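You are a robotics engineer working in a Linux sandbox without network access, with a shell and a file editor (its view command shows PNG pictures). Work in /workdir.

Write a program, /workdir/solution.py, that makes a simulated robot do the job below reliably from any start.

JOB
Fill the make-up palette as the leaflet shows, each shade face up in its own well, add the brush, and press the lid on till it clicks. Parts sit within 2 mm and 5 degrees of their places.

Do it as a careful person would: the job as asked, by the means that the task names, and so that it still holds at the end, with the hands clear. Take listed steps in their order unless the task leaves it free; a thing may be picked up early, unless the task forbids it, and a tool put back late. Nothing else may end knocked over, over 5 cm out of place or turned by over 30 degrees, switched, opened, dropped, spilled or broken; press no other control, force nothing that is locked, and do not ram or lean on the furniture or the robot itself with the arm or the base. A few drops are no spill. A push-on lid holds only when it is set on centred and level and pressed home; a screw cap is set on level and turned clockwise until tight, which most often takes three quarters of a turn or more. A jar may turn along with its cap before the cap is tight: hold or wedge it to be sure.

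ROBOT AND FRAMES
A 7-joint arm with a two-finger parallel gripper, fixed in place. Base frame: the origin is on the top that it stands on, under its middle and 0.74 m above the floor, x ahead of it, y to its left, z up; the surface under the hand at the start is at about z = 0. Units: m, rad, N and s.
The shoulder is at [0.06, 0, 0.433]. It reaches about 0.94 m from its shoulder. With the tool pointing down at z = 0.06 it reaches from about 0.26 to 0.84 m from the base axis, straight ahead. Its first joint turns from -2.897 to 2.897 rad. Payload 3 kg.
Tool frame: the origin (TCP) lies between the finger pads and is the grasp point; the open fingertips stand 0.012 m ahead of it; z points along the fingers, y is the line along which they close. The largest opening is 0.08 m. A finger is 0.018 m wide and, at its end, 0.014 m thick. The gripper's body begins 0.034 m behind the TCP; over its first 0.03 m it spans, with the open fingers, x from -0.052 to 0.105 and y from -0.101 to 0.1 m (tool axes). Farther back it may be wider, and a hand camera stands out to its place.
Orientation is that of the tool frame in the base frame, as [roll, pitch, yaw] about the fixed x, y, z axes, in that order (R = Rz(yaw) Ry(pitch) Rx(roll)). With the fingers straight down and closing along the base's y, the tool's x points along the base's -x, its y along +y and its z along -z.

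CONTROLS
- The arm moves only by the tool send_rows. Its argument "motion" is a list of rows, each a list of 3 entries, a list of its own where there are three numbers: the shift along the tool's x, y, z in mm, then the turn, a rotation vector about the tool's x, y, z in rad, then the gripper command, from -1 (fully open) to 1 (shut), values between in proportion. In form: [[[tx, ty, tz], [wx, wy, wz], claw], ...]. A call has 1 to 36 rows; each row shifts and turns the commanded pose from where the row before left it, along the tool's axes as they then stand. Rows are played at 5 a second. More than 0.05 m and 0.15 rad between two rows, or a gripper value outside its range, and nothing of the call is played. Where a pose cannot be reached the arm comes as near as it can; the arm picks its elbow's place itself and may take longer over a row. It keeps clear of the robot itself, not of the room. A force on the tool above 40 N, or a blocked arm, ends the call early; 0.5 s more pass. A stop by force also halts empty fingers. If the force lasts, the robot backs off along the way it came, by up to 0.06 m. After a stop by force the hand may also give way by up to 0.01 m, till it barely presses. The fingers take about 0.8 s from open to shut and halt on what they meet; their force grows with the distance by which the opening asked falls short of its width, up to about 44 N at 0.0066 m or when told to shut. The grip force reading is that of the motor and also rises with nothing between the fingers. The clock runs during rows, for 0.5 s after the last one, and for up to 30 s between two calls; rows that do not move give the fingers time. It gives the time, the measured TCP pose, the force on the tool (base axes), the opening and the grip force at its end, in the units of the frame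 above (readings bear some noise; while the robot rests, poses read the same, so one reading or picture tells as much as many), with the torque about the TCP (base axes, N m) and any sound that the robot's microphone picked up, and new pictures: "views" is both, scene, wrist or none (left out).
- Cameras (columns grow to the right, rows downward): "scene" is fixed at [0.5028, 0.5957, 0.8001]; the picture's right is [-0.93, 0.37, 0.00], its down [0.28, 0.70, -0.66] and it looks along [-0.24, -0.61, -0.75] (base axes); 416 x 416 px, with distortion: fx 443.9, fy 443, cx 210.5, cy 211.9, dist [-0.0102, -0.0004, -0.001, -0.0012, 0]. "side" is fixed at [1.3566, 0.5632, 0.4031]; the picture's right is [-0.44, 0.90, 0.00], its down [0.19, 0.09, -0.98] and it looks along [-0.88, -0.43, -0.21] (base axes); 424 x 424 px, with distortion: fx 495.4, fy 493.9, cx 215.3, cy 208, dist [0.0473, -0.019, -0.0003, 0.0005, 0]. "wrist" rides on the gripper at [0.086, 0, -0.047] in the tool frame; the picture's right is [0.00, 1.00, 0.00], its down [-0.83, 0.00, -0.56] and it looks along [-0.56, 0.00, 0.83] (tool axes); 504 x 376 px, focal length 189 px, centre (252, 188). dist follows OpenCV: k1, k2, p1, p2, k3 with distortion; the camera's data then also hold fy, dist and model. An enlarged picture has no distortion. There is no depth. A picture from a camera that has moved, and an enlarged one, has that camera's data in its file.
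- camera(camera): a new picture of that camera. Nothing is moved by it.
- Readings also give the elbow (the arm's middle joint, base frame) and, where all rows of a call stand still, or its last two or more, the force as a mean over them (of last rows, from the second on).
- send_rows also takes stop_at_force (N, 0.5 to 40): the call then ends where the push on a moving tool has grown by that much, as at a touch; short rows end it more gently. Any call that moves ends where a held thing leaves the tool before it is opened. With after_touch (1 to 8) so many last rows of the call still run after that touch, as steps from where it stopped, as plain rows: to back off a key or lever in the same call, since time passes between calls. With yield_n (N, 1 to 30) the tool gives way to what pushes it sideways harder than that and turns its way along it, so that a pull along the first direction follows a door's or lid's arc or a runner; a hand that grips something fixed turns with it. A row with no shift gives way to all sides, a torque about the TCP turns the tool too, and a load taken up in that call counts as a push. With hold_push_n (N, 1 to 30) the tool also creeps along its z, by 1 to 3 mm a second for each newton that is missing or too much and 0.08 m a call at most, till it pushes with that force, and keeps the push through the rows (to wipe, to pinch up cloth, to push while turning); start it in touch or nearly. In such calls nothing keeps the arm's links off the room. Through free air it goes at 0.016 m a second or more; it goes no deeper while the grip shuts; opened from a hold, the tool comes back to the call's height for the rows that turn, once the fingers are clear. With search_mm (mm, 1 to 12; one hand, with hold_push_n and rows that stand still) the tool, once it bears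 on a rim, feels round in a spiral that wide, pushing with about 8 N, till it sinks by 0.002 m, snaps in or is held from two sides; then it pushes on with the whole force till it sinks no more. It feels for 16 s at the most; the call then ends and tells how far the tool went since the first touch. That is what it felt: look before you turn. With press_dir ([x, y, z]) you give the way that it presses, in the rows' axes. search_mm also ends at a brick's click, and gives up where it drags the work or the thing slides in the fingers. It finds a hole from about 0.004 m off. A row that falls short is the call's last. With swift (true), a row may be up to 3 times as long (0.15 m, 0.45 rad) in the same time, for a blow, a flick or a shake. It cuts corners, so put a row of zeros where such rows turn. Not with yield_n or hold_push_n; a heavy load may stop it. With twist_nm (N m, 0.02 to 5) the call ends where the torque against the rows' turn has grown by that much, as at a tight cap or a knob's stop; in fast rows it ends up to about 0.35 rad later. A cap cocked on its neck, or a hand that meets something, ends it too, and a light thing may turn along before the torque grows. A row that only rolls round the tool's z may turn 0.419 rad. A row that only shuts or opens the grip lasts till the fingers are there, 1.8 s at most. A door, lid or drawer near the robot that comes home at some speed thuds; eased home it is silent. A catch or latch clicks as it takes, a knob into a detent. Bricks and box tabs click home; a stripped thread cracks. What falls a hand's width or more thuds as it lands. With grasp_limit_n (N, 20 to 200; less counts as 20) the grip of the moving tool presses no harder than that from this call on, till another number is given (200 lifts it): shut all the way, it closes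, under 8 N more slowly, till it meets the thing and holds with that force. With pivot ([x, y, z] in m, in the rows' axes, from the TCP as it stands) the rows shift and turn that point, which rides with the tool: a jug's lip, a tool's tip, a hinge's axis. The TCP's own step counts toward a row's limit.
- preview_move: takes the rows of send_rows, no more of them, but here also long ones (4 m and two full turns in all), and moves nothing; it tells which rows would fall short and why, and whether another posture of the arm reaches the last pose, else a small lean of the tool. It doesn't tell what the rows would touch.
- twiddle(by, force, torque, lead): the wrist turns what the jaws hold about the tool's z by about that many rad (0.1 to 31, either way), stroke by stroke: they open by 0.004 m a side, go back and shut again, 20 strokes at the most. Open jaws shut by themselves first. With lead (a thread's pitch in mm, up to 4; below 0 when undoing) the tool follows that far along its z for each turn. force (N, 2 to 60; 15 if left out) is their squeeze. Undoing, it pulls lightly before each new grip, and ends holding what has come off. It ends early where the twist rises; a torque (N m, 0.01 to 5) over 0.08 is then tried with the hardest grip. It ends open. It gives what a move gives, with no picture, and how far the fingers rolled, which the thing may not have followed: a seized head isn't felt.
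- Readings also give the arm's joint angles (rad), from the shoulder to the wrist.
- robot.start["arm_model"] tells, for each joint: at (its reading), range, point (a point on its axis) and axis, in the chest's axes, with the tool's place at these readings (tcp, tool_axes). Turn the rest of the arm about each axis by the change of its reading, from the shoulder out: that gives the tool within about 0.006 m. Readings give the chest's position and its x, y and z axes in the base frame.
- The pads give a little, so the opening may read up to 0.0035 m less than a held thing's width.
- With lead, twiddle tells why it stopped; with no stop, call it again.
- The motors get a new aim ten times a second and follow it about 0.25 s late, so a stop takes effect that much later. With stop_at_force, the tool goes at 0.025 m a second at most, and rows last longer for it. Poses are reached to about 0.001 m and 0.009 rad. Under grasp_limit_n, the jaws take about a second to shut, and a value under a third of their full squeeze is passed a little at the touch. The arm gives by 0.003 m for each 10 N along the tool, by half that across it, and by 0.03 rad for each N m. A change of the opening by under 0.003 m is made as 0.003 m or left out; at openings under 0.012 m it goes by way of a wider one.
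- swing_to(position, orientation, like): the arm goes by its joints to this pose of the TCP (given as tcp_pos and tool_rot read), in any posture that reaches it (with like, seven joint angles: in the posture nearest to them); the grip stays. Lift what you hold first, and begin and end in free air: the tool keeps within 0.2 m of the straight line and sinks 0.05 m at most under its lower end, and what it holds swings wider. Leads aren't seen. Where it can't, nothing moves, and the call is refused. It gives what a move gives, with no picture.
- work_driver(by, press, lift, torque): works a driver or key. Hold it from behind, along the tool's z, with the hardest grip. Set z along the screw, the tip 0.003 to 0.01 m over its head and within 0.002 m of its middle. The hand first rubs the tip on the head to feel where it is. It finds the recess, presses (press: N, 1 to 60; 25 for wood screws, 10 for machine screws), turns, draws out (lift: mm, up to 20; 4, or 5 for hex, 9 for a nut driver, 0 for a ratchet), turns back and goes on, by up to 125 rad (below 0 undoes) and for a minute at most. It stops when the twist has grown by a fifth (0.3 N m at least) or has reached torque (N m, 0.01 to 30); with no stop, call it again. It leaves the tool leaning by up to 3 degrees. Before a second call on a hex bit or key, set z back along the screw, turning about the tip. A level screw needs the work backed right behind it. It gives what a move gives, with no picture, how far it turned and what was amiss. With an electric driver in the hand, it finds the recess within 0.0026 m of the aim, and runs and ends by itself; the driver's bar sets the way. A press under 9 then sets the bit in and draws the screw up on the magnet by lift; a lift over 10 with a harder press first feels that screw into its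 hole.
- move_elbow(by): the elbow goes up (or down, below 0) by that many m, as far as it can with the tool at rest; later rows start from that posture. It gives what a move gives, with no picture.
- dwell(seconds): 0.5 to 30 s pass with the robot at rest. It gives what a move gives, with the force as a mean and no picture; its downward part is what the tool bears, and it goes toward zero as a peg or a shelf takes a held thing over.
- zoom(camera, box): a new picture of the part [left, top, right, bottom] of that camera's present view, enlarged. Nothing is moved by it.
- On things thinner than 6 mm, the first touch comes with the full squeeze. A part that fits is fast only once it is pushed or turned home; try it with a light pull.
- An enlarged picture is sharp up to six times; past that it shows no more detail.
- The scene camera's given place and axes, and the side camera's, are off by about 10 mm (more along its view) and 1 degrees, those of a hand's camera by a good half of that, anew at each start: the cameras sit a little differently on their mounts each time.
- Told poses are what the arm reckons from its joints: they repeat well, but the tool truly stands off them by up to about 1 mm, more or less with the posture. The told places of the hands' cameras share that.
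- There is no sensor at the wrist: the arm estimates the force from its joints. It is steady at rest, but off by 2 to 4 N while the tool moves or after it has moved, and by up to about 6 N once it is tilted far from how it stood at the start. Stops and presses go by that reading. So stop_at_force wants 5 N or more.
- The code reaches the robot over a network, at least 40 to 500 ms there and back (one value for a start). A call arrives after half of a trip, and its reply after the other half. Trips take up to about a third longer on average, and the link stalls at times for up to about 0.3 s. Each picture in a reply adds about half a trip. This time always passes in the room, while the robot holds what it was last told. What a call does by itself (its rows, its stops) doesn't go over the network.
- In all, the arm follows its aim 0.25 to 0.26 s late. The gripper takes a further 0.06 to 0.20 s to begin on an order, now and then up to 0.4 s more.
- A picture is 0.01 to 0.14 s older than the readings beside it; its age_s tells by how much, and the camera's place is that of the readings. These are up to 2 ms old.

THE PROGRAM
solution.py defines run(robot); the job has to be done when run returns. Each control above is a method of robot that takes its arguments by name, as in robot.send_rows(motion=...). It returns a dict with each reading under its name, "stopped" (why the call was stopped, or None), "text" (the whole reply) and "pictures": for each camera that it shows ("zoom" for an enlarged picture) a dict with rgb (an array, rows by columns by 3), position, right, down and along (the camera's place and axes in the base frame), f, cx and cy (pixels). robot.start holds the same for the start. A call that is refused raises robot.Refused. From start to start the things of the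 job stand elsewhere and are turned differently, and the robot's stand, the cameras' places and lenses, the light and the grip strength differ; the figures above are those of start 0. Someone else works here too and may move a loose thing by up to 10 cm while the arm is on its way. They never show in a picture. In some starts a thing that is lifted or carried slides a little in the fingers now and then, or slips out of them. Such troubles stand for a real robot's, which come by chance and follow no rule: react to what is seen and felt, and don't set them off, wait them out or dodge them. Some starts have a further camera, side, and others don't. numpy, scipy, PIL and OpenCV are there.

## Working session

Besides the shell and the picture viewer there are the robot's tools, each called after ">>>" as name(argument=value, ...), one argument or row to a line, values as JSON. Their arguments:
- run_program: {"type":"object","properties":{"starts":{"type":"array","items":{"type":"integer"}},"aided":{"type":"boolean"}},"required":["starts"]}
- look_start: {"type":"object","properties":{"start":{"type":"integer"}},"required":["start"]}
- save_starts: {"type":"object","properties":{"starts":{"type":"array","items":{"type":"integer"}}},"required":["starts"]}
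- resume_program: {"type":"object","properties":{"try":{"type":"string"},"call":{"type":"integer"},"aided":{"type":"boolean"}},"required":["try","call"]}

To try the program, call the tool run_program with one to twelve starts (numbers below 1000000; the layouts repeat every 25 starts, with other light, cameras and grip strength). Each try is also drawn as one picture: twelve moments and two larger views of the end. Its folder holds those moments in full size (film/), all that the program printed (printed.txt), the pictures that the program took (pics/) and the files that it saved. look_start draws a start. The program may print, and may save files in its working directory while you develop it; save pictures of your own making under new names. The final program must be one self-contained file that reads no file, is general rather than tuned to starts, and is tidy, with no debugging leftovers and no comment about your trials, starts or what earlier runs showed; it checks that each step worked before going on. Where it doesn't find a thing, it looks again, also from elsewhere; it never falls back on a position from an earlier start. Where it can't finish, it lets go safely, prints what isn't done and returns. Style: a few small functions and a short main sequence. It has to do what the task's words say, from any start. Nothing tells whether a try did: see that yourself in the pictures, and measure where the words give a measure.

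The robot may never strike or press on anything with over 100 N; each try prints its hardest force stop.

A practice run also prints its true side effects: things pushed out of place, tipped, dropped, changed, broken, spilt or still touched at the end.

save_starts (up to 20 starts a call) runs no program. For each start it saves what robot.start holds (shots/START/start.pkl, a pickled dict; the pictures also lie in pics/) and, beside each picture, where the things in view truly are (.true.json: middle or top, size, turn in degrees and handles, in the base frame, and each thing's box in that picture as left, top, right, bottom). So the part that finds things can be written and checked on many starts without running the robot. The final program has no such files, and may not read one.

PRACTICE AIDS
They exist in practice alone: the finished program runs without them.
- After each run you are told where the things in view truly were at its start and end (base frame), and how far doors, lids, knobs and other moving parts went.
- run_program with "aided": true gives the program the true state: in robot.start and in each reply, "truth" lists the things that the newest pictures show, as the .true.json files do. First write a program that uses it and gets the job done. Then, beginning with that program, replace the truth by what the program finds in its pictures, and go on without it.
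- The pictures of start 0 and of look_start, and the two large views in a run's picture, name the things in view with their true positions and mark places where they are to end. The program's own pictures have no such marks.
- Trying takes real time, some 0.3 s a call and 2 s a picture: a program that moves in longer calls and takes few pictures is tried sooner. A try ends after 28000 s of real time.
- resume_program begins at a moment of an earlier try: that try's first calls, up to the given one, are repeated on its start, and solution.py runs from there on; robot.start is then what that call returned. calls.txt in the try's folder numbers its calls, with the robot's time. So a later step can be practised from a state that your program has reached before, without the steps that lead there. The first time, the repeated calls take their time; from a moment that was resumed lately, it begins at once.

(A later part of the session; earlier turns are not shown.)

```bash
cd /workdir && cat src/f_find.py src/g_plan.py
```

```text
# ---------------------------------------------------------------- finding the parts

WORK_AREA = box((-0.46, 0.46), (-0.26, 0.215), (-1, 1))
SURVEY = [np.array([x, y, BOARD_TOP]) for k, x in enumerate(np.linspace(0.34, -0.34, 5))
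          for y in (0.115, -0.095)[::(-1) ** k]]
SIDES = (UP, unit(UP - 0.7 * AHEAD), unit(UP + 0.7 * AHEAD), unit(UP + 0.7 * LEFT))
WELL_FLOOR, WELL_RIMS = (Pose(-depth * UP) * FIXTURES[2] for depth in (0.005, 0.0005))
CLOSING_IN = np.array([3, 3, 2, 1, 0.7])  # the reaches of a fit, in steps


def ground(at):
    """The height of the table, the board or the case under a point."""
    return max(solid.reach(UP) for solid in FIXTURES[:3] if solid.distance(at * [1, 1, 0]) <= 0)


def supports(room):
    """What a part may rest on."""
    return [*FIXTURES[:2], WELL_FLOOR, *FIXTURES[3:], *[solid for part in room.parts for solid in part.solids]]


def rests(room, kind, pose):
    """Whether a part in this pose would neither float nor, unless it is hollow, be sunk in something."""
    points = points_of(Part(kind, pose).solids, 0.008)
    gap = min(solid.distance(points).min() for solid in supports(room))
    return gap < 0.008 and (gap > -0.0035 or kind is LID)


def visible_end(picture, pose):
    """1 if the camera looks straight at a part's face, -1 if at its bottom."""
    return unit(pose.inverse(picture.camera.p))[2]


def turned_over(pose):
    return Pose(pose.p, pose.R @ turn(np.pi * AHEAD))


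def shade(room, kind, picture, pose):
    """The name that fits the colour of a part's end that is in view, or None. Bare metal passes as white."""
    end = np.sign(visible_end(picture, pose)) * kind.half[2]
    if kind is BRUSH:
        patch = block((0.02, 0.032), (-0.004, 0.004), (0.004, 0.004), 0.002)
    else:
        patch = np.vstack([ring(kind.half[1] * share, end, 12)[0] for share in (0.25, 0.5, 0.7)])
    patch = pose(patch)[picture.shows(pose(patch))]
    if not len(patch):
        return None
    colour = log_colour(picture, patch) - room.case_colour
    shades = {"white": PAN.shades["white"], **kind.shades}
    name = min(shades, key=lambda name: np.linalg.norm(colour[:2] - shades[name]))
    around = log_colour(picture, pose(ring(1.35 * kind.half[1], end)[0])) - room.case_colour
    log('   shade', name, colour.astype(float), float(colour[2] - around[2]))
    if np.linalg.norm(colour[:2] - shades[name]) > 0.3:
        return None
    return "black" if name == "white" and colour[2] < min(around[2] - 0.45, -0.7) else name


def shows_bottom(picture, pose):
    """Whether the end of a round pan that is seen at a slant has the chamfer of a bottom."""
    ends = sorted([pose, turned_over(pose)], key=lambda pose: visible_end(picture, pose))
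    bottom, face = (fit([picture], PAN.outline, end, [0.002] * 3 + [0.1] * 3, 0.0007 * CLOSING_IN)[1] for end in ends)
    log('   bottom?', bottom, face, visible_end(picture, pose))
    return bottom > max(face + 0.14, 0.68)


def settled(kind, pose):
    """The pose without a turn that means nothing, and flat on its ground if it nearly is so."""
    axes = pose.R
    if kind is PAN:
        axes = turn(heading(axes[:, 2]) * UP) @ turn(pose.tilt * LEFT)
    if kind is BRUSH:
        side = unit(np.cross(UP, axes[:, 0]))
        axes = np.c_[axes[:, 0], side, np.cross(axes[:, 0], side)]
    flat = turn(tipping(axes[:, 2], UP)) @ axes
    height = ground(pose.p) + kind.rise(flat)
    if angle(axes[:, 2], UP) * kind.span < 0.003 and abs(pose.p[2] - height) < 0.002:
        return Pose(np.array([*pose.p[:2], height]), flat)
    return Pose(pose.p, axes)


def best_fit(room, kind, pictures, at, reach):
    """The pose that fits the pictures best, of all the ways in which a part may lie near a point."""
    pictures = [kind.shown_in(picture) for picture in pictures]
    pixel, step = pictures[0].project(at), max(kind.span / 130, 0.001)
    levels = {round(solid.reach(UP), 3) for solid in [*supports(room), FIXTURES[2]]
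              if solid.distance(np.array([*at[:2], solid.pose.p[2]])) < kind.span / 2}
    guesses = [Pose(pictures[0].on_plane(pixel, z + kind.rise(axes)), axes) for axes in kind.lies for z in levels]
    over_rims = [picture.behind(WELL_RIMS) for picture in pictures]
    fits = [fit(over_rims, kind.outline, pose, [0.004] * 3 + [0.15] * 3, step * CLOSING_IN)
            for _, pose in best_matches(pictures, kind.outline, guesses, reach, step, count=8)]
    return max([(pose, support * rests(room, kind, pose)) for pose, support in fits], key=lambda found: found[1])


def slanting(pose, slant, others):
    """The cost of a view: it should be at this slant to a part's ends and away from the other views."""
    taken = [unit(picture.camera.p - pose.p) for picture in others]
    return lambda direction: (2 * abs(np.arccos(abs(direction @ pose.R[:, 2])) - slant)
                              + sum(max(0.9 - angle(direction, other), 0) for other in taken))


def identify(room, kind, pictures, pose):
    """The part that the pictures show in this pose, or turned over, or None."""
    squarest = max(pictures, key=lambda picture: abs(visible_end(picture, pose)))
    name = shade(room, kind, squarest, pose)
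    if kind in (LID, BRUSH):
        return Part(kind, settled(kind, pose), name) if name in kind.shades else None
    if visible_end(squarest, pose) < 0:
        pose = turned_over(pose)
    if kind is PAN:
        slanted = min((picture for picture in pictures if visible_end(picture, pose) > 0),
                      key=lambda picture: abs(visible_end(picture, pose) - 0.6))
        name = None if shows_bottom(slanted, pose) else name
    if name in kind.shades:
        return Part(kind, settled(kind, pose), name)
    return Part(kind, settled(kind, turned_over(pose)))


def inspect(room, kind, at, reach):
    """Looks closely at a point, from more sides where one is not enough. Gives the part there, or None."""
    distance, span = 0.125 + 0.5 * kind.span, kind.span + 2 * reach
    pictures = [room.look(at, distance, span, lambda direction: abs(from_overhead(direction) - 0.45))]
    pose, support = best_fit(room, kind, pictures, at, reach)
    log('  inspect', list(kind.shades)[0], at, '->', pose.p, np.degrees(pose.tilt), support)
    if kind is PAN and support > 0.8 and settled(kind, pose).tilt == 0:
        name = shade(room, kind, pictures[0], pose)
        if name not in (None, "white", "black"):
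            return Part(kind, settled(kind, pose), name)
    if support < 0.6:
        pose = Pose(np.array([*at[:2], ground(at) + kind.rise(np.eye(3))]))
    slant = 0.9 if kind is PAN else 0.5
    pictures.append(room.look(pose.p, distance, span, slanting(pose, slant, pictures)))
    pose, support = best_fit(room, kind, pictures, at, reach)
    log('     2nd', pose.p, np.degrees(pose.tilt), support)
    if support < 0.42:
        return None
    if kind is PAN and (support < 0.7 or not 0.4 < abs(visible_end(pictures[1], pose)) < 0.75):
        pictures.insert(0, room.look(pose.p, distance, 0.055, slanting(pose, slant, pictures)))
        pose, support = best_fit(room, kind, pictures, pose.p, 0.008)
        log('     3rd', pose.p, np.degrees(pose.tilt), support)
    return identify(room, kind, pictures, pose) if support > 0.42 else None


def find_at(room, kind, at, reach=0.025):
    """Notes and gives the part that lies at a point, if there is one and the camera can get there."""
    with suppress(Trouble):
        part = inspect(room, kind, at, reach)
        if part:
            room.parts = [other for other in room.parts if not part.name or other.name != part.name] + [part]
            log('FOUND', part.name, part.pose.p, np.degrees(part.pose.tilt), np.degrees(heading(part.pose.R[:, 0])))
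        return part


def likely_spots(room, kind, picture, at):
    """The points near at where a picture may show a part of that kind, each with its score."""
    picture = kind.shown_in(picture).behind(*[solid for part in room.parts for solid in part.solids])
    lies = lying((0, 50, 90), range(0, 360, 30)) if kind is PAN else kind.lies
    height = BOARD_TOP + kind.rise(np.eye(3)) - (0.006 if kind is PAN else 0)
    step = max(kind.span / 130, 0.0012)
    scores, pose_at = match(picture, kind.outline, [Pose(np.array([*at[:2], height]), axes) for axes in lies], 0.15, step)
    best = scores.max(0)
    peaks = np.argwhere((best == maximum_filter(best, int(0.7 * kind.span / step))) & (best > 0.3))
    spots = [(best[row, column], pose_at(0, row, column).p) for row, column in peaks]
    return [(score - 0.4 * (ground(spot) > BOARD_TOP), spot) for score, spot in spots if WORK_AREA.distance(spot) < 0]


def missing(room, kind):
    return len(kind.shades) - sum(part.kind is kind for part in room.parts)


def search(room, centres, side=UP, patience=5):
    """Takes wide pictures of these points from that side and inspects what may be a missing part."""
    views = []
    for at in centres:
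        with suppress(Trouble):
            views.append((room.look(at, 0.33, 0.31, lambda direction: angle(direction, side)), at))
    for kind in (kind for kind in KINDS if missing(room, kind) > 0):
        spots = [spot for picture, at in views for spot in likely_spots(room, kind, picture, at)]
        tried, misses = [], 0
        for score, spot in sorted(spots, key=lambda spot: -spot[0]):
            if missing(room, kind) <= 0 or misses >= patience:
                break
            known = [solid.distance(spot) - 0.012 for part in room.parts for solid in part.solids]
            if min(known + [np.linalg.norm(spot - other) - 0.02 for other in tried], default=1) > 0:
                log(' spot', score, spot)
                tried.append(spot)
                misses += not find_at(room, kind, spot)


def search_around(room, kind, at):
    """Looks for a part that was last seen at a point."""
    for side in SIDES[:2]:
        if missing(room, kind) > 0:
            search(room, [np.array([*at[:2], BOARD_TOP])], side, patience=3)


def search_everywhere(room):
    """Surveys the work place, from one side after another while a part is missing."""
    for count, side in enumerate(SIDES):
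        if any(missing(room, kind) > 0 for kind in KINDS):
            search(room, SURVEY, side, patience=5 + 4 * count)


# ---------------------------------------------------------------- choosing how to grip
# A hold is the pose of a part in the tool frame.

PAD = box((-0.009, 0.009), (-1, 1), (-0.006, FINGERTIP))
RELEASE = 0.005  # how much wider than a part the fingers open to leave it in its well


def free_height(kind, hold):
    """How far the fingertips stay above the bottom of the part that they hold."""
    side = kind.width(hold) / 2 + 0.014
    return hold.inverse(block((-0.009, 0.009), (-side, side), (FINGERTIP, FINGERTIP)))[:, 2].min() + kind.half[2]


def slant(hold):
    """The angle between the fingers and the way into the well."""
    return angle(hold.R[:, 2], -UP)


def fits_in(kind, hold):
    """Whether a part can go into its place in this hold."""
    square_on = kind.width(hold) < 2.2 * kind.half[1] and abs(hold.p[0]) < 0.018
    return square_on and slant(hold) < 0.55 and free_height(kind, hold) > 0.0018


def side_holds(kind):
    """The holds in which the pads cover enough of a part's sides, each with a cost."""
    height = np.linspace(-1, 1, 49)[:, None] * kind.half[2] * UP
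    pitches = np.radians(range(-180, 180, 5) if kind in (PAN, BLUSHER) else range(-20, 45, 10))
    for (degrees, shift), pitch, aside, depth in product(kind.grips, pitches, (0, -0.004, 0.004, -0.007, 0.007),
                                                         (-0.001, 0.0, 0.001, 0.002, 0.003, 0.0045, 0.006, 0.008)):
        axes = tool_axes(np.radians(degrees), pitch).T
        hold = Pose(np.array([aside, 0, FINGERTIP - depth]) - axes @ (shift * AHEAD), axes)
        cover = 2 * kind.half[2] * np.mean(PAD.distance(hold(height + shift * AHEAD)) < 0)
        flat_sides = kind in (BLUSHER, BRUSH) and degrees % 90 == 0
        well_inside = abs(aside) < 0.005 and depth > 0.005 * np.sin(pitch) ** 4 - 0.0011
        if cover >= kind.bite and (flat_sides or well_inside):
            cost = 120 * max(kind.bite + 0.0015 - cover, 0) + 10 * abs(shift) + 10 * abs(aside)
            if fits_in(kind, hold):
                yield cost + 0.3 * slant(hold) + 150 * max(0.005 - free_height(kind, hold), 0), hold
            else:
                yield cost + 1 + 30 * (0.008 - depth) + 20 * (kind.width(hold) - 2 * kind.half[1]), hold


@cache
def grips(kind):
    """All ways to take a part, the cheapest first: cost, opening, and the hold before and after closing."""
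    found = [(cost + extra, min(kind.width(hold) + spare, 0.08), hold, hold)
             for cost, hold in side_holds(kind) for spare, extra in ((0.014, 0.0), (0.007, 0.15), (0.004, 0.6))]
    if kind in (PAN, BLUSHER):  # With no room for the hand right over it, one finger pushes it along as the jaws shut.
        found += [(cost + 1.5, opening + 0.016, hold.moved(side * 0.012 * LEFT), hold)
                  for cost, opening, _, hold in found if opening == kind.width(hold) + 0.014 < 0.064 for side in (-1, 1)]
    if kind is PAN:  # On its edge and with no room for a finger at its side, it is taken flat between the pads.
        for side in (-1, 1):
            hold = Pose(0.016 * UP, turn(side * np.pi / 2 * AHEAD))
            found.append((3.0, 0.026, hold, hold))
    if kind is BRUSH:  # With no room for the hand across it, it is taken askew and swings round as the jaws shut.
        for yaw, skew, shift, pitch in product((0, np.pi), np.linspace(-1.1, 1.1, 12), np.linspace(-0.04, 0.032, 7), (0, 0.25)):
            centre = (0.009 + 0.005 * pitch) * UP - 0.012 * pitch * AHEAD
            askew, hold = (Pose(centre, tool_axes(yaw + a, pitch).T) * Pose(-shift * AHEAD) for a in (skew, 0))
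            opening = (0.02 + (0.018 + 0.012 * pitch) * abs(np.sin(skew))) / np.cos(skew)
            found.append((2 + 0.5 * abs(skew) + 5 * abs(shift) + pitch, min(round(opening, 3), 0.08), askew, hold))
    return sorted(found, key=lambda grip: grip[0])


def best_tool(room, targets, hold, opening, solids, limit=np.inf, approach=backed):
    """The cheapest pose of the tool, with its cost, that has a part in this hold at one of the targets."""
    options, best, points, back = [], (limit, None), hand_points(opening), hold.inverse
    for cost, target in targets:
        tool = target * back
        if tool.R[2, 2] < -0.55 and abs(tool.R[2, 1]) < 0.5:
            again = sum(np.linalg.norm(other.p - tool.p) < 0.01 and np.trace(other.R.T @ tool.R) > 2.85
                        for other in room.failed)
            options.append((cost + room.strain(tool) + 0.2 * angle(tool.R[:, 2], -UP) + abs(tool.R[2, 1]) + 2 * again, tool))
    for cost, tool in sorted(options, key=lambda option: option[0]):
        if cost >= best[0]:
            break
        gap = room.clearance(tool, points, solids, 0.0005)
        above = gap > 0.0005 and min(room.clearance(approach(tool, d), points, solids) for d in (0.025, 0.055))
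        if above > 0.002:
            best = cheapest(best, (cost + 100 * max(0.004 - gap, 0) + 100 * max(0.006 - above, 0), tool))
    return best if best[1] else (np.inf, None)


@cache
def symmetries(kind):
    return [turn(np.radians(degrees) * UP) for degrees in kind.turns]


def alike(kind, pose):
    """The poses that a part cannot be told from, as targets."""
    return [(0.0, Pose(pose.p, pose.R @ axes)) for axes in symmetries(kind)]


def way_in(room, part, hold):
    """Cost and pose of the tool that holds a part as deep in its place as the fingers allow."""
    kind, goal = part.kind, part.goal
    if part.name is None or not fits_in(kind, hold):
        return np.inf, None
    floor = BLUSHER.seat + BLUSHER.half[2] + 0.001 if kind is BRUSH else CASE_TOP
    lowest = max(floor + 0.001 - free_height(kind, hold) + kind.half[2], kind.seat)
    targets = alike(kind, goal.moved((lowest - kind.seat) * UP))
    return best_tool(room, targets, hold, kind.width(hold) + RELEASE, room.solids(part), approach=raised)


def way_to_touch(room, top):
    """Cost and pose of the shut hand that has its fingertips on top of the brush."""
    holds = [Pose(np.array([-0.009 * np.sign(lean), 0, FINGERTIP]), tool_axes(yaw, lean).T)
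             for yaw in (0, np.pi) for lean in (-0.4, -0.2, 0, 0.2, 0.4)]
    targets = [(10 * abs(shift), top * Pose(shift * AHEAD)) for shift in (0, -0.015, 0.015)]
    return cheapest(*[best_tool(room, targets, hold, 0.0, room.solids(), approach=raised) for hold in holds])


def free_spots(room, part):
    """A few points on the board, well within reach, with much room around them."""
    spots = block((-0.32, 0.32), (-0.09, 0.17), (0.024, 0.024), 0.02)
    space = np.min([solid.distance(spots) for solid in room.solids(part)[2:]], axis=0)
    radius = np.linalg.norm((spots - room.arm.base(SHOULDER))[:, :2], axis=1)
    merit, chosen = np.minimum(space, 0.04 + part.kind.span) - 0.5 * np.maximum(np.abs(radius - 0.46) - 0.08, 0), []
    for _ in range(3):
        chosen.append(spots[merit.argmax()])
        merit[np.linalg.norm(spots - chosen[-1], axis=1) < 0.06] = -1
    return chosen


def landing_cost(kind, tilt):
    """How far from done a part is that is let go on the board at this tilt."""
    if tilt < (0.9 if kind is PAN else 0.4):
        return 1 + 0.6 * tilt
    if kind in (PAN, BLUSHER) and abs(tilt - np.pi / 2) < 0.28:
        return 2.5 + abs(tilt - np.pi / 2)
    return 5.0 if tilt > 3 else np.inf


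def way_down(room, part, hold, spots, limit=np.inf):
    """Cost and pose of the tool that sets a part on the board, so that it will lie nearer to face up."""
    kind, targets = part.kind, []
    for pitch in np.radians((-28, -25, -20, -10, 0, 10, 20, 30, 40, 45, 50, 55)):
        lying_so = Pose(np.zeros(3), tool_axes(0, pitch) @ hold.R)
        cost, height = landing_cost(kind, lying_so.tilt), BOARD_TOP + kind.rise(lying_so.R)
        if cost < limit:
            targets += [(cost, Pose(np.array([*spot[:2], height]), yaw @ lying_so.R))
                        for yaw in symmetries(PAN)[::3] for spot in spots]
    return best_tool(room, targets, hold, kind.width(hold) + 0.012, room.solids(part), limit, raised)


def plan_grip(room, part):
    """The tool's pose, the opening and the hold with which a part is best taken."""
    kind, solids, spots, best = part.kind, room.solids(), free_spots(room, part), (np.inf, None)
    for cost, opening, before, hold in grips(kind):
        if cost + (not fits_in(kind, hold)) >= best[0]:
            continue
        taking, tool = best_tool(room, alike(kind, part.pose), before, opening, solids, best[0] - cost)
        if tool and kind is BRUSH and before is not hold:
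            swept = [pose(block((-0.056, 0.056), (0, 0), (0, 0), 0.008)) for pose in straight(before, hold, 0.01)]
            tool = room.clearance(tool, np.vstack(swept), room.solids(part)) > 0.005 and tool
        if tool:
            onward = way_in(room, part, hold)[0]
            if onward == np.inf:
                onward = fits_in(kind, hold) + way_down(room, part, hold, spots, best[0] - cost - taking)[0]
            best = cheapest(best, (cost + taking + onward, (tool, opening, hold)))
    if best[1] is None:
        raise Trouble("no grip is free")
    log('  plan', part.name, 'cost', best[0], 'slant', np.degrees(slant(best[1][2])), 'hold', best[1][2].p * 1e3,
        'lean', np.degrees(angle(best[1][0].R[:, 2], -UP)), 'open', best[1][1], 'free', free_height(kind, best[1][2]) * 1e3)
    return best[1]
```

```bash
cd /workdir && cat src/h_steps.py src/z_main.py src/dev.py
```

```text
# ---------------------------------------------------------------- taking and placing

TOUCH = 7  # N


def forget(room, part):
    room.parts = [other for other in room.parts if other is not part]


def look_again(room, part):
    """Finds a part anew that is not where or as it was thought to be."""
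    forget(room, part)
    find_at(room, part.kind, part.pose.p)
    search_around(room, part.kind, part.pose.p)


def seen_from_hand(room, part):
    """The pose of a part as it looks from where the hand is, or None if it is not there as known."""
    kind = part.kind
    picture, step = kind.shown_in(room.picture(part.pose.p, kind.span + 0.05)), max(kind.span / 200, 0.0007)
    _, rough = best_matches([picture], kind.outline, [part.pose], 0.012, step)[0]
    spread = [0.003, 0.003, 1e-6, 1e-6, 1e-6, 1e-6 if kind is PAN else 0.05]
    pose, support = fit([picture.behind(WELL_RIMS)], kind.outline, rough, spread, step * CLOSING_IN)
    log('   pregrasp', (pose.p - part.pose.p) * 1e3, turn_between(part.pose.R, pose.R), support)
    return pose if support > 0.3 and np.linalg.norm(pose.p - part.pose.p) < 0.005 else None


def approach(room, part):
    """Brings the open hand near to the best grip that the arm can reach, and gives that grip."""
    for _ in range(8):
        tool, opening, hold = plan_grip(room, part)
        room.arm.set_jaws(opening)
        if room.visit([backed(tool, 0.055)], onward=[tool]):
            return tool, opening, hold
        room.failed.append(tool)
    raise Trouble("it is out of reach")


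def take(room, part):
    """Grips a part and lifts it clear."""
    arm, kind = room.arm, part.kind
    tool, opening, hold = approach(room, part)
    pose = seen_from_hand(room, part)
    if not pose:
        look_again(room, part)
        raise Trouble("it was no longer where it had been seen")
    tool = pose * (part.pose.inverse * tool)
    arm.go(backed(tool, 0.015), 0.01, stop_at_force=12) or arm.go(tool, 0.004, stop_at_force=TOUCH)
    log('   at grip', arm.pose.inverse(tool.p) * 1e3, turn_between(arm.pose.R, tool.R), np.array(arm.reply["contact_force"]))
    if np.linalg.norm(arm.pose.p - tool.p) > 0.002:
        room.failed.append(tool)
        arm.go(backed(arm.pose, 0.055))
        look_again(room, part)
        raise Trouble("the hand met something on its way down")
    arm.set_jaws(0.0, grasp_limit_n=200 if kind is LID else 28)
    hold = Pose(arm.pose.inverse(tool(hold.p)) * [1, 0, 1], hold.R)
    log('   shut', arm.opening, arm.reply["gripper_force"], kind.width(hold), np.array(arm.reply["contact_force"]), arm.pose.inverse(tool.p) * 1e3)
    forget(room, part)
    room.held = Part(kind, hold, part.name)
    if not -0.006 < arm.opening - kind.width(hold) < 0.002:
        room.failed.append(tool)
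        let_go(room, opening)
        look_again(room, part)
        raise Trouble("the fingers did not close on it as they should")
    room.withdraw()


def let_go(room, opening):
    """Opens the fingers and draws the hand back."""
    room.arm.set_jaws(min(opening, 0.08))
    log('   opened', room.arm.opening, np.array(room.arm.reply["contact_force"]))
    room.held = None
    room.withdraw()


def still_held(room):
    return room.arm.opening > room.held.kind.width(room.held.pose) - 0.007


def look_in_hand(room, picture):
    """Measures how the held part sits in the fingers now."""
    held, kind = room.held, room.held.kind
    if not still_held(room):
        raise Trouble("it slipped out of the fingers")
    picture, step = picture.behind(WELL_RIMS).seen_from(room.arm.pose), max(kind.span / 200, 0.0006)
    outline = fixed_outline(BLUSHER_FACE) if held.name in BLUSHERS else kind.outline
    guesses = [held.pose.moved(sag * UP, tip * LEFT) for sag in (-0.002, 0.0, 0.003, 0.006) for tip in np.linspace(-0.6, 0.6, 13)]
    slipped = [pose for _, pose in best_matches([kind.shown_in(picture)], outline, guesses, 0.012, step, count=3)]
    spread = [0.002, 1e-6 if kind is LID else 0.002, 0.002] + [0.05] * 3
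    fits = [fit([kind.shown_in(picture)], outline, Pose(pose.p * [1, 0, 1], pose.R), spread, step * CLOSING_IN)
            for pose in (held.pose, *slipped)]
    pose, support = max([(fits[0][0], fits[0][1] + 0.08), *fits[1:]], key=lambda found: found[1])
    log('   in hand', (pose.p - held.pose.p) * 1e3, np.degrees(tipping(held.pose.R[:, 2], pose.R[:, 2])), support, [round(f[1], 2) for f in fits])
    if support < 0.35:
        return
    if kind is PAN:
        pose = Pose(pose.p, turn(tipping(held.pose.R[:, 2], pose.R[:, 2]) * LEFT) @ held.pose.R)
        if held.name == "white" and 0.3 < visible_end(picture, pose) < 0.8 and shows_bottom(picture, pose):
            pose, held.name = turned_over(pose), None
    slide = np.linalg.norm(picture.weighed(held.pose.p, pose.p, [0.0005] * 3) - held.pose.p)
    held.pose = Pose(picture.weighed(held.pose.p, pose.p, 0.0003 + slide * np.array([0.5, 0.5, 1])), pose.R)
    log('      hold', held.pose.p * 1e3, 'slide', slide * 1e3)


def seen_case(room, picture):
    """The small shift by which the case appears to stand off its place."""
    top, held = Pose(CASE_TOP * UP), [room.arm.pose * room.held.solids[0]] if room.held else []
    picture = picture.behind(*held, *[Pose(-0.001 * UP) * part.solids[0] for part in room.parts])
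    outline = case_outline([part.name for part in room.parts if part.placed])
    pose, support = fit([picture], outline, room.case_shift * top, [0.002] * 3 + [1e-6, 1e-6, 0.01], 0.0008 * CLOSING_IN)
    log('   wells', (pose.p - top.p) * 1e3, turn_between(top.R, pose.R), support)
    return (pose * top.inverse).moved((CASE_TOP - pose.p[2]) * UP) if support > 0.45 else room.case_shift


def hover(room, plan):
    """Brings the held part over where plan would have it, and gives the tool's pose that sets it there."""
    points, solids = room.moving_points(), room.solids()
    for _ in range(6):
        _, tool = plan()
        if not tool:
            break
        over = max((room.farther_out(raised(tool, 0.03), out) for out in (0, 0.01, 0.02)),
                   key=lambda pose: min(room.clearance(pose, points, solids), 0.008))
        if room.visit([over], onward=[tool]):
            return tool
        room.failed.append(tool)
    raise Trouble("there was no way to its place")


def sink(arm, goal):
    """Goes down to the height of goal and then across to it; tells whether something was met."""
    beside = Pose(np.array([*arm.pose.p[:2], goal.p[2]]), goal.R)
    return arm.follow(through([arm.pose, beside, goal], 0.008), stop_at_force=12)


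def set_down(room):
    """Sets the held part on a free spot of the board and looks how it has come to lie."""
    arm, held = room.arm, room.held
    look_in_hand(room, room.picture(arm.pose(held.pose.p), held.kind.span + 0.03))
    tool = hover(room, lambda: way_down(room, held, held.pose, free_spots(room, held)))
    sink(arm, raised(tool, 0.006)) or arm.go(raised(tool, -0.0007), 0.002, stop_at_force=TOUCH)
    log('   down', (arm.pose.p - tool.p) * 1e3, np.degrees((tool * held.pose).tilt), np.array(arm.reply["contact_force"]))
    left = Part(held.kind, arm.pose * held.pose)
    let_go(room, held.kind.width(held.pose) + 0.012)
    look_again(room, left)


def aim(room):
    """Holds the part over its place, looks at both and gives the tool's pose that sets it in."""
    arm, held = room.arm, room.held
    for _ in range(3):
        tool = hover(room, lambda: way_in(room, held, held.pose))
        target = tool * held.pose
        picture = room.picture((arm.pose(held.pose.p) + target.p) / 2, held.kind.span + 0.05)
        room.case_shift = seen_case(room, picture)
        look_in_hand(room, picture)
        aimed = target * held.pose.inverse
        if held.name and np.linalg.norm(aimed.p - tool.p) < 0.003 and angle(aimed.R[:, 2], tool.R[:, 2]) < 0.05:
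            return room.case_shift * aimed.moved(max(tool.p[2] - aimed.p[2], 0) * UP)
    raise Trouble("it does not keep still in the fingers")


def lower(room, tool):
    """Lowers the held part into its place, ever more slowly."""
    arm, held = room.arm, room.held
    depth = CASE_TOP - (tool(held.pose.p)[2] - held.kind.rise(np.eye(3)))
    (sink(arm, raised(tool, depth + 0.011)) or arm.go(raised(tool, depth + 0.003), 0.004, stop_at_force=12)
     or arm.go(tool, 0.0015, stop_at_force=TOUCH))
    log('   in', (arm.pose.p - tool.p) * 1e3, np.array(arm.reply["contact_force"]), 'depth', depth * 1e3)
    if depth > 0:
        look_in_hand(room, room.picture(held.goal.p, held.kind.span + 0.04))
    lowered = arm.pose * held.pose
    if lowered.tilt > 0.09:  # One side has caught on the rim, so the part lies farther that way than was thought.
        held.pose = arm.pose.inverse * lowered.moved(-0.0008 * unit(lowered.R[:, 2] * [1, 1, 0]))
    if lowered.tilt > 0.09 or arm.pose.p[2] - tool.p[2] > max(depth - 0.001, 0.002):
        room.withdraw()
        raise Trouble("it did not go into its place")


def is_seated(room, part):
    """Whether a part's pose is that of its place, face up."""
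    goal = room.case_shift * part.goal
    off = np.abs(part.pose.p - goal.p)
    askew = min(np.linalg.norm(turn_between(goal.R, pose.R)) for _, pose in alike(part.kind, part.pose))
    if part.kind is BRUSH:
        askew = angle(goal.R[:, 0], part.pose.R[:, 0])
    if part.kind is PAN:
        askew = part.pose.tilt
    log('   seated', part.name, (part.pose.p - goal.p) * 1e3, np.degrees(askew))
    return bool(part.name) and np.hypot(*off[:2]) < 0.002 and off[2] < 0.002 and askew < max(0.0026 / part.kind.span, 0.04)


def confirm(room, part, picture):
    """Checks in a picture, and from closer by if that leaves doubt, that a part sits in its place."""
    kind, goal, picture = part.kind, room.case_shift * part.goal, picture.behind(WELL_RIMS)
    forget(room, part)
    pose, support = fit([kind.shown_in(picture)], kind.outline, goal, [0.001] * 3 + [0.03] * 3,
                        max(kind.span / 200, 0.0008) * CLOSING_IN)
    part.pose = Pose(picture.weighed(goal.p, pose.p, [0.001] * 3), pose.R)
    log('   confirm', support)
    if support > 0.5 and shade(room, kind, picture, part.pose) == part.name and is_seated(room, part):
        room.parts.append(part)
    else:
        look_again(room, Part(kind, part.goal))
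    found = room.named(part.name)
    if not (found and is_seated(room, found)):
        raise Trouble("it does not sit in its place")
    found.pose, found.placed = found.goal, True


def press_home(room):
    """Presses on the held lid, harder if need be, till it clicks."""
    room.arm.press_down(7)
    for force in (14, 22, 30):
        room.arm.press_down(force)
        log('   pressed', force, room.arm.pose.p * 1e3, np.array(room.arm.reply["contact_force"]), room.arm.heard)
        if any(sound in room.arm.heard for sound in ("snap", "click")):
            return
    room.withdraw()
    raise Trouble("it did not click")


def brush_offset(picture, goal):
    """How far along its slot the brush lies off its place, going by its ferrule; None if that is not there."""
    offsets = np.arange(-0.025, 0.025, 0.0001)
    patch = block(FERRULE, (-0.002, 0.002), (0.005, 0.005), 0.0005)
    gold = np.array([picture.colours(picture.project(goal(patch + offset * AHEAD))).mean() for offset in offsets])
    log('   ferrule', offsets[gold.argmax()] * 1e3, gold.max(), gold.min())
    return offsets[gold.argmax()] if np.ptp(gold) > 35 else None


def stroke(room, goal, distance):
    """Draws the brush along its slot with the shut fingertips pressed on its handle."""
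    arm = room.arm
    arm.set_jaws(0.0)
    tool = hover(room, lambda: way_to_touch(room, goal.moved(BRUSH.half[2] * UP)))
    sink(arm, raised(tool, 0.009)) or arm.go(raised(tool, -0.003), 0.0015, stop_at_force=TOUCH)
    log('   touched', (arm.pose.p - tool.p) * 1e3, np.array(arm.reply["contact_force"]))
    way = straight(arm.pose, arm.pose.moved(distance * goal.R[:, 0]), 0.001)
    arm.follow(way, hold_push_n=5, press_dir=list(-arm.pose.R[2]))
    log('   stroked', (arm.pose.p - tool.p) * 1e3, np.array(arm.reply["contact_force"]))
    arm.catch_up()
    room.withdraw()


def tuck_in(room, brush):
    """Strokes the brush along its slot while one of its ends may lie on the rim."""
    for allowed in (0.0011, 0.0014, 0.0017, 0.0017):
        picture = room.look(brush.goal.p - 0.015 * AHEAD, 0.17, 0.17, from_overhead)
        room.case_shift = seen_case(room, picture)
        goal = room.case_shift * brush.goal
        offset = brush_offset(picture.yellowness(), goal)
        if offset is None or abs(offset) < allowed:
            return
        stroke(room, goal, -offset - 0.002 * np.sign(offset))
    raise Trouble("one of its ends stays on the rim")


def put_in(room):
    """Sets the held part into its place, lets go and checks how it sits."""
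    held, tool = room.held, aim(room)
    room.arm.heard = ""
    lower(room, tool)
    if held.kind is LID:
        press_home(room)
    let_go(room, held.kind.width(held.pose) + RELEASE)
    if held.kind is BRUSH:
        tuck_in(room, held)
    confirm(room, held, room.picture(held.goal.p, max(held.kind.span + 0.02, 0.11)))


def has_fallen_in(room, part):
    """Whether a loose pan lies in its well, or the brush somewhere along its slot."""
    if part.kind is BRUSH:
        off = np.abs(part.goal.inverse(part.pose.p))
        return np.all(off < [0.024, 0.003, 0.006]) and angle(part.goal.R[:, 0], part.pose.R[:, 0]) < 0.15
    return part.kind is not LID and is_seated(room, part)


def leave_in(room, part):
    """Makes sure that a part which has fallen into its place sits there well."""
    if part.kind is BRUSH:
        forget(room, part)
        tuck_in(room, part)
    confirm(room, part, room.look(part.goal.p, 0.17, part.kind.span + 0.04, from_overhead))


# ---------------------------------------------------------------- the job

def locate(room, name):
    """The part of that name or, while there is none, one of its kind that lies with its face hidden."""
    kind = next(kind for kind in KINDS if name in kind.shades)
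    return room.named(name) or next((part for part in room.parts if part.kind is kind and not part.name), None)


def is_done(room, name):
    return bool(room.named(name) and room.named(name).placed)


def recover(room, name, failures):
    """Looks for a part that has left the fingers; starts afresh with one that keeps failing."""
    held = room.held
    if held and not still_held(room):
        lost = room.arm.pose(held.pose.p)
        let_go(room, 0.03)
        search_around(room, held.kind, lost)
    elif held and failures % 2 == 0:
        set_down(room)
    elif not held and failures % 3 == 0 and locate(room, name):
        look_again(room, locate(room, name))


def advance(room, name):
    """Does the next thing that brings a part nearer to its place."""
    if not room.held:
        part = locate(room, name)
        if has_fallen_in(room, part):
            return leave_in(room, part)
        take(room, part)
    if room.held.name == name and way_in(room, room.held, room.held.pose)[1]:
        return put_in(room)
    return set_down(room)


def place(room, name):
    """Brings one part into its place, with a new grip where the first one will not do."""
    failures = 0
    for _ in range(16):
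        log_state(room, name)
        if not (room.held or locate(room, name)):
            search_everywhere(room)
            if not locate(room, name):
                raise Trouble(f"the {name} was not found")
        try:
            advance(room, name)
        except Trouble as why:
            print(f"{name}: {why}")
            log('TROUBLE', name, why)
            failures += 1
            with suppress(Trouble):
                recover(room, name, failures)
        if is_done(room, name):
            return
    raise Trouble(f"the {name} could not be placed")


def check_palette(room):
    """Looks over the filled palette and puts right what no longer sits in its well."""
    picture = room.look(CASE_TOP * UP, 0.22, 0.27, lambda direction: abs(from_overhead(direction) - 0.3))
    room.case_shift = seen_case(room, picture)
    for name in PLAN:
        try:
            confirm(room, room.named(name), picture)
        except Trouble:
            place(room, name)


def clear_hands(room):
    """Leaves what is still held on what lies below it and takes the hand away."""
    if room.held:
        room.arm.go(raised(room.arm.pose, -0.3), 0.005, stop_at_force=TOUCH)
        let_go(room, room.arm.opening + 0.012)
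    room.arm.go(raised(room.arm.pose, 0.08))


def run(robot):
    room = Room(robot)
    try:
        find_case(room)
        log_state(room, 'search')
        search_everywhere(room)
        for name in PLAN:
            place(room, name)
        log_state(room, 'check')
        check_palette(room)
        place(room, "lid")
    except Trouble as why:
        print(f"Stopped, because {why}.")
    clear_hands(room)
    left = [name for name in (*PLAN, "lid") if not is_done(room, name)]
    print(f"Not done: {', '.join(left)}." if left else "The palette is filled and its lid has clicked on.")
import pickle as _pk, time as _time
_LOG = open('log.txt', 'w')
def log(*a):
    print(*[np.round(v, 4).tolist() if isinstance(v, (np.ndarray, float, np.floating)) else v for v in a], file=_LOG, flush=True)
_n = [0]
TAG = ['']
TRUTH = {}
_pic = Arm.picture
def _picture(self, at=None, zoom=1.0):
    p = _pic(self, at, zoom)
    _n[0] += 1
    p.id = _n[0]
    _pk.dump(dict(rgb=p.rgb, f=p.f, cx=p.centre[0] + .5, cy=p.centre[1] + .5, cam=(p.camera.p, p.camera.R), base=(self.base.p, self.base.R),
                  tool=(self.pose.p, self.pose.R), mount=(self.mount.p, self.mount.R), opening=self.opening, at=at, tag=TAG[0],
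                  truth=self.reply.get('truth'), joints=self.reply['joint angles']), open(f'p{_n[0]:03d}.pkl', 'wb'))
    log(f'  [pic {_n[0]}]', TAG[0], 't', self.reply['t'], 'cpu', round(_time.process_time(), 1))
    return p
Arm.picture = _picture

CALLS = [0]
class _Counted:
    def __init__(self, robot): self._r = robot; self.start = robot.start; self.Refused = robot.Refused
    def __getattr__(self, k):
        f = getattr(self._r, k)
        def g(**kw):
            CALLS[0] += 1
            return f(**kw)
        return g
_init = Arm.__init__
def _arm_init(self, robot): _init(self, _Counted(robot))
Arm.__init__ = _arm_init
_P = lambda pose: (pose.p, pose.R)
_part = lambda q: q and (KINDS.index(q.kind), _P(q.pose), q.name, q.placed)
def log_state(room, name):
    TAG[0] = name
    log('==', name, room.held and room.held.name, 'call', CALLS[0])
    arm = room.arm
    _pk.dump(dict(parts=[_part(q) for q in room.parts], held=_part(room.held), colour=room.case_colour, shift=_P(room.case_shift),
                  failed=[_P(f) for f in room.failed], base=_P(arm.base), error=_P(arm.mount_error), told=_P(arm.told_mount), commanded=_P(arm.commanded),
                  claw=arm.claw, lens={k: v for k, v in arm.lens.items()} , reply={k: v for k, v in arm.reply.items() if k != 'pictures'}), open(f's{CALLS[0]:03d}.pkl', 'wb'))
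def resume(robot, run, call):
    s = _pk.load(open(f'/workdir/runs/{run}/s{call:03d}.pkl', 'rb'))
    class Proxy:
        start = {**s['reply'], 'pictures': {'wrist': s['lens']}}
        def __getattr__(self, k): return getattr(robot, k)
    room = Room(Proxy()); arm = room.arm
    part = lambda q: q and Part(KINDS[q[0]], Pose(*q[1]), q[2], q[3])
    room.parts, room.held, room.case_colour, room.case_shift = [part(q) for q in s['parts']], part(s['held']), s['colour'], Pose(*s['shift'])
    arm.base, arm.mount_error, arm.told_mount, arm.commanded, arm.claw = Pose(*s['base']), Pose(*s['error']), Pose(*s['told']), Pose(*s['commanded']), s['claw']
    CALLS[0] = call
    return room


def log_reply(r):
    extra = [l for l in r["text"].split("\n") if "leant" in l or "short" in l or "touch" in l]
    if r["stopped"] or r.get("heard") or extra: log('      !', r["stopped"], r.get("heard"), extra)
def log_preview(r):
    if "fall short" in r["text"]: log('      preview', r["text"].replace("\n", " | ")[:420])
```

```bash
cd /workdir && cat runs/031_start114/printed.txt; awk '/^== berry/{f=1} f' runs/031_start114/log.txt | grep -v "  q \[\|visit\|spot\|shade" | cut -c1-170 | head -190
```

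```text
gold: it was no longer where it had been seen
berry: the arm was stopped on its way (stopped in row 3: the held thing left the tool; the commanded pose is now the measured one)
berry: it slipped out of the fingers
berry: the hand met something on its way down
berry: it slipped out of the fingers
berry: the hand met something on its way down
peach: it did not go into its place
peach: it did not go into its place
peach: it did not go into its place
peach: it did not go into its place
The palette is filled and its lid has clicked on.
== berry None call 361
   seated berry [214.1964, -106.4166, -9.0] 1.6378
  plan berry cost 0.8977 slant 25.0 hold [-7.0, 0.0, 12.0] lean 25.0 open 0.06 free 4.4548
  [pic 92] berry t 703.7 cpu 130.8
   pregrasp [0.2451, 0.445, -0.0] [0.0, 0.0, -0.0055] 0.5805
   at grip [-0.2464, 0.4213, 0.2906] [0.0019, 0.0013, 0.0036] [2.3, -0.7, 1.5]
   shut 0.0449 29.0 0.046 [2.5, -0.7, 1.7] [-0.4759, 0.2291, 0.2938]
      ! stopped in row 3: the held thing left the tool; the commanded pose is now the measured one None []
TROUBLE berry the arm was stopped on its way (stopped in row 3: the held thing left the tool; the commanded pose is now the measured one)
   opened 0.03 [2.2, -0.2, -0.3]
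   untwist [-0.75, -0.152, -1.049, 2.841, -0.361, 0.396, 0.147] 722.0
        -> [-1.672, -0.084, -0.047, 2.852, -0.037, 0.375, -0.082] 724.9 None
  [pic 93] berry t 727.7 cpu 131.1
  [pic 94] berry t 732.1 cpu 131.7
  inspect berry [0.2699, -0.0507, 0.0233] -> [0.2708, -0.0499, 0.0229] 0.5233 0.9474
  [pic 95] berry t 739.4 cpu 132.1
     2nd [0.2708, -0.05, 0.0237] 0.2101 0.9312
FOUND berry [0.2708, -0.05, 0.0233] 0.0 -2.1647
== berry None call 385
   seated berry [215.134, -82.2684, -9.0] 2.0704
  plan berry cost 0.8169 slant 15.0 hold [1.6933, 0.0, 14.3294] lean 15.0 open 0.06 free 4.7824
  [pic 96] berry t 752.2 cpu 135.6
   pregrasp [0.585, -0.0548, -0.0] [-0.0, 0.0, 0.0006] 0.7971
   at grip [0.6057, -0.2773, -0.2542] [0.0003, -0.0012, 0.0004] [1.7, 0.3, 0.4]
   shut 0.0449 28.8 0.046 [1.5, 0.2, 0.6] [0.6762, -0.2816, -0.1317]
      ! stopped in row 7: the held thing left the tool; the commanded pose is now the measured one None []
  [pic 97] berry t 766.9 cpu 135.7
   wells [-0.013, -0.0623, 0.0428] [-0.0, -0.0, 0.0013] 0.9079
TROUBLE berry it slipped out of the fingers
   opened 0.03 [0.6, -0.7, -0.6]
  [pic 98] berry t 774.2 cpu 136.0
  [pic 99] berry t 778.1 cpu 136.7
  inspect berry [0.0991, 0.0946, 0.0233] -> [0.1031, 0.1011, 0.0384] 5.399 0.592
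  [pic 100] berry t 783.6 cpu 137.5
     2nd [0.1022, 0.101, 0.0282] 5.64 0.3692
  [pic 101] berry t 789.8 cpu 139.2
  inspect berry [0.0391, -0.1058, 0.0233] -> [0.0349, -0.1063, 0.0053] 0.0 0.0
  [pic 102] berry t 795.9 cpu 139.8
     2nd [0.0464, -0.1076, 0.047] 39.5414 0.1489
  [pic 103] berry t 801.4 cpu 141.3
  inspect berry [0.1375, 0.0334, 0.0233] -> [0.1737, 0.0446, 0.0496] 16.3024 0.3484
  [pic 104] berry t 808.0 cpu 142.3
     2nd [0.1374, 0.0337, 0.0308] 3.9928 0.3138
  [pic 105] berry t 814.5 cpu 143.9
  [pic 106] berry t 818.7 cpu 144.6
  inspect berry [0.0967, 0.0958, 0.0233] -> [0.0971, 0.0951, 0.0447] 43.628 0.5658
  [pic 107] berry t 826.8 cpu 145.5
     2nd [0.1025, 0.0957, 0.0323] 19.6258 0.2746
  [pic 108] berry t 830.9 cpu 147.0
  inspect berry [0.1399, 0.031, 0.0233] -> [0.1638, 0.0342, 0.0281] 9.1667 0.3654
  [pic 109] berry t 837.4 cpu 147.9
     2nd [0.1732, 0.037, 0.0555] 42.8307 0.2763
  [pic 110] berry t 841.9 cpu 149.3
  inspect berry [0.0547, -0.0338, 0.0233] -> [0.056, -0.035, 0.0341] 0.4977 0.9881
  [pic 111] berry t 848.8 cpu 149.9
     2nd [0.0561, -0.0337, 0.0356] 14.5091 0.4979
FOUND None [0.0561, -0.0337, 0.0356] 165.4909 89.8659
== berry None call 440
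   seated None [56.1065, -33.6817, 3.3393] 165.4924
  plan None cost 4.6226 slant 145.0 hold [7.0, 0.0, 10.0] lean 20.4939 open 0.053 free -2.2389
  [pic 112] berry t 874.4 cpu 163.8
   pregrasp [-2.1613, -2.8298, 0.0] [0.0046, -0.0001, 0.0176] 0.3069
      ! stopped in row 4: the force on the tool changed by as much as was asked; the commanded pose now lies on the row's line, as far along as the tool got None []
   at grip [0.3425, 0.5958, 5.0345] [0.0014, -0.0037, 0.0021] [0.4, 1.3, -0.1]
   untwist [-1.251, 0.333, 0.49, 2.292, 2.838, -0.569, -2.079] 884.8
        -> [-1.009, -0.089, 0.171, 2.855, 0.03, 0.368, 0.717] 889.7 None
  [pic 113] berry t 892.1 cpu 164.1
  inspect berry [0.0561, -0.0337, 0.0356] -> [0.0551, -0.0346, 0.0325] 4.2611 0.8734
  [pic 114] berry t 899.1 cpu 164.8
     2nd [0.0561, -0.0367, 0.0381] 3.0749 0.4164
  [pic 115] berry t 904.4 cpu 166.1
  [pic 116] berry t 908.8 cpu 166.9
  inspect berry [0.0969, 0.0947, 0.0233] -> [0.1037, 0.0962, 0.0369] 37.5347 0.5137
  [pic 117] berry t 916.1 cpu 167.9
     2nd [0.1033, 0.0999, 0.0317] 7.2916 0.2868
  [pic 118] berry t 920.7 cpu 169.4
  inspect berry [0.1377, 0.0287, 0.0233] -> [0.1581, 0.0016, 0.0393] 31.4719 0.1483
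  [pic 119] berry t 927.3 cpu 170.4
     2nd [0.1305, 0.0075, 0.0578] 43.2894 0.4198
  [pic 120] berry t 933.1 cpu 172.1
  inspect berry [0.0381, -0.1033, 0.0233] -> [0.0347, -0.1069, 0.0053] 0.0 0.0
  [pic 121] berry t 940.1 cpu 172.8
     2nd [0.0343, -0.0792, 0.0187] 42.5593 0.0
  [pic 122] berry t 946.6 cpu 174.1
   untwist [-1.47, -0.105, 0.716, 2.847, 0.185, 0.386, -1.63] 950.8
        -> [-0.859, -0.082, 0.063, 2.85, 0.009, 0.379, -1.503] 953.2 None
  [pic 123] berry t 955.6 cpu 174.9
  inspect berry [0.0981, 0.0935, 0.0233] -> [0.103, 0.1044, 0.0382] 19.7662 0.4849
  [pic 124] berry t 961.1 cpu 175.8
     2nd [0.1008, 0.0946, 0.0325] 19.0086 0.2378
  [pic 125] berry t 965.3 cpu 177.3
  inspect berry [0.1473, 0.0287, 0.0233] -> [0.1615, 0.04, 0.0557] 46.8853 0.409
  [pic 126] berry t 972.1 cpu 178.2
     2nd [0.1579, 0.0376, 0.0409] 6.6882 0.2657
  [pic 127] berry t 977.8 cpu 179.8
  inspect berry [0.0369, -0.1093, 0.0233] -> [0.0388, -0.105, 0.0341] 39.9058 0.0
  [pic 128] berry t 984.0 cpu 180.4
     2nd [0.0356, -0.1056, 0.0455] 40.9379 0.3011
TROUBLE berry the hand met something on its way down
== berry None call 501
  [pic 129] berry t 990.7 cpu 181.4
   untwist [-1.58, -0.086, -0.236, 2.852, -0.047, 0.372, -2.468] 994.3
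        -> [-1.737, -0.084, -0.068, 2.854, -0.014, 0.372, -2.487] 995.7 None
  [pic 130] berry t 1002.2 cpu 181.6
  [pic 131] berry t 1007.2 cpu 181.7
  [pic 132] berry t 1011.3 cpu 181.8
  [pic 133] berry t 1015.2 cpu 182.0
  [pic 134] berry t 1018.9 cpu 182.2
  [pic 135] berry t 1022.3 cpu 182.3
  [pic 136] berry t 1026.5 cpu 182.5
  [pic 137] berry t 1033.1 cpu 182.6
  [pic 138] berry t 1037.3 cpu 182.8
  [pic 139] berry t 1050.1 cpu 188.1
  inspect berry [0.2732, -0.0362, 0.0233] -> [0.2716, -0.0374, 0.0233] 0.285 0.9722
  [pic 140] berry t 1057.0 cpu 188.6
     2nd [0.2717, -0.0373, 0.0235] 0.2616 0.9533
FOUND berry [0.2717, -0.0373, 0.0233] 0.0 73.3685
   seated berry [216.7079, -70.3379, -9.0] 16.7074
  plan berry cost 0.7292 slant 15.0 hold [-7.0, 0.0, 12.0] lean 15.0 open 0.06 free 4.7824
  [pic 141] berry t 1069.7 cpu 192.4
   pregrasp [0.1707, 0.199, -0.0] [-0.0, 0.0, 0.0015] 0.9065
   at grip [0.0036, 0.124, 0.4122] [0.0001, -0.0012, -0.0019] [0.5, -0.4, 0.8]
   shut 0.0449 29.0 0.046 [0.5, -0.5, 0.9] [-0.0223, 0.124, 0.5088]
      ! stopped in row 6: the held thing left the tool; the commanded pose is now the measured one None []
  [pic 142] berry t 1084.7 cpu 192.6
   wells [0.0128, 0.196, -0.0341] [-0.0, -0.0, -0.0006] 0.9082
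TROUBLE berry it slipped out of the fingers
   opened 0.03 [2.1, -0.9, -0.6]
  [pic 143] berry t 1091.9 cpu 192.8
  [pic 144] berry t 1095.7 cpu 193.6
  inspect berry [0.0981, 0.0932, 0.0233] -> [0.1036, 0.1015, 0.0423] 4.8029 0.6253
  [pic 145] berry t 1101.3 cpu 194.4
     2nd [0.1026, 0.1018, 0.0387] 6.044 0.343
  [pic 146] berry t 1105.6 cpu 195.9
  inspect berry [0.1017, 0.1832, 0.0233] -> [0.103, 0.1984, 0.0388] 9.0203 0.4155
  [pic 147] berry t 1112.3 cpu 196.6
     2nd [0.1014, 0.1903, 0.0337] 30.5504 0.1853
  [pic 148] berry t 1117.5 cpu 197.7
  inspect berry [0.0369, -0.1036, 0.0233] -> [0.0359, -0.1037, 0.0053] 0.0 0.0
  [pic 149] berry t 1125.5 cpu 198.4
     2nd [0.0375, -0.1162, 0.0431] 40.454 0.1418
  [pic 150] berry t 1136.0 cpu 199.6
  [pic 151] berry t 1140.0 cpu 200.4
  inspect berry [0.0969, 0.0956, 0.0233] -> [0.0935, 0.0929, 0.0418] 12.5272 0.5462
  [pic 152] berry t 1147.9 cpu 201.3
     2nd [0.1024, 0.0955, 0.0325] 20.1018 0.2548
  [pic 153] berry t 1152.3 cpu 202.8
  inspect berry [0.1389, 0.032, 0.0233] -> [0.1663, 0.0366, 0.0385] 34.2243 0.3821
  [pic 154] berry t 1158.8 cpu 203.6
     2nd [0.1098, 0.043, 0.0234] 30.3068 0.0
  [pic 155] berry t 1163.4 cpu 205.2
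  inspect berry [0.0549, -0.034, 0.0233] -> [0.056, -0.0353, 0.0342] 0.381 0.9882
  [pic 156] berry t 1170.3 cpu 205.9
     2nd [0.056, -0.0339, 0.0355] 14.2399 0.5212
FOUND None [0.056, -0.0339, 0.0355] 165.7601 89.9051
== berry None call 595
   seated None [56.0235, -34.0662, 3.2283] 165.7615
  plan None cost 4.8942 slant 125.0 hold [-7.0, 0.0, 10.0] lean 40.7619 open 0.053 free -6.6593
  [pic 157] berry t 1191.2 cpu 219.9
   pregrasp [-0.6125, 1.0908, 0.0] [0.0002, -0.0, 0.0007] 0.4383
      ! stopped in row 4: the force on the tool changed by as much as was asked; the commanded pose now lies on the row's line, as far along as the tool got None []
   at grip [0.5858, 0.2312, 7.1678] [0.0005, -0.0036, 0.0017] [-0.8, 0.8, -1.1]
   untwist [-1.515, -0.11, 0.764, 2.848, 0.215, 0.382, -2.522] 1202.3
        -> [-0.777, -0.086, -0.026, 2.855, 0.01, 0.368, -2.379] 1204.9 None
  [pic 158] berry t 1208.4 cpu 220.1
  inspect berry [0.056, -0.0339, 0.0355] -> [0.0574, -0.0311, 0.0351] 0.1452 0.9888
  [pic 159] berry t 1215.9 cpu 220.9
     2nd [0.056, -0.0311, 0.0233] 0.0 0.0
  [pic 160] berry t 1221.0 cpu 222.2
  [pic 161] berry t 1225.0 cpu 223.0
  inspect berry [0.1376, 0.0345, 0.0233] -> [0.1487, 0.0294, 0.038] 25.6332 0.2736
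  [pic 162] berry t 1232.6 cpu 223.9
     2nd [0.1473, 0.0336, 0.0201] 40.634 0.0
  [pic 163] berry t 1238.2 cpu 225.4
  inspect berry [0.0368, -0.1047, 0.0233] -> [0.0389, -0.1042, 0.035] 38.0759 0.3527
  [pic 164] berry t 1244.5 cpu 226.0
     2nd [0.0306, -0.1035, 0.0452] 40.4347 0.301
  [pic 165] berry t 1250.5 cpu 227.5
  inspect berry [-0.0004, -0.1047, 0.0233] -> [-0.0039, -0.0963, 0.0364] 27.9562 0.4169
   untwist [-0.955, -0.089, 0.454, 2.85, 0.108, 0.374, -1.646] 1254.7
        -> [-0.578, -0.08, 0.052, 2.85, 0.009, 0.374, -1.574] 1256.7 None
  [pic 166] berry t 1262.9 cpu 228.3
     2nd [0.0272, -0.1015, 0.0529] 39.9474 0.2532
  [pic 167] berry t 1268.1 cpu 229.5
  [pic 168] berry t 1272.5 cpu 230.3
  inspect berry [0.038, -0.1095, 0.0233] -> [0.033, -0.1078, 0.0416] 33.2272 0.4524
  [pic 169] berry t 1282.3 cpu 230.8
     2nd [0.0156, -0.0918, 0.0414] 43.3652 0.1997
  [pic 170] berry t 1287.8 cpu 231.9
  inspect berry [-0.0004, -0.1047, 0.0233] -> [-0.0212, -0.096, 0.0398] 32.8164 0.4896
```

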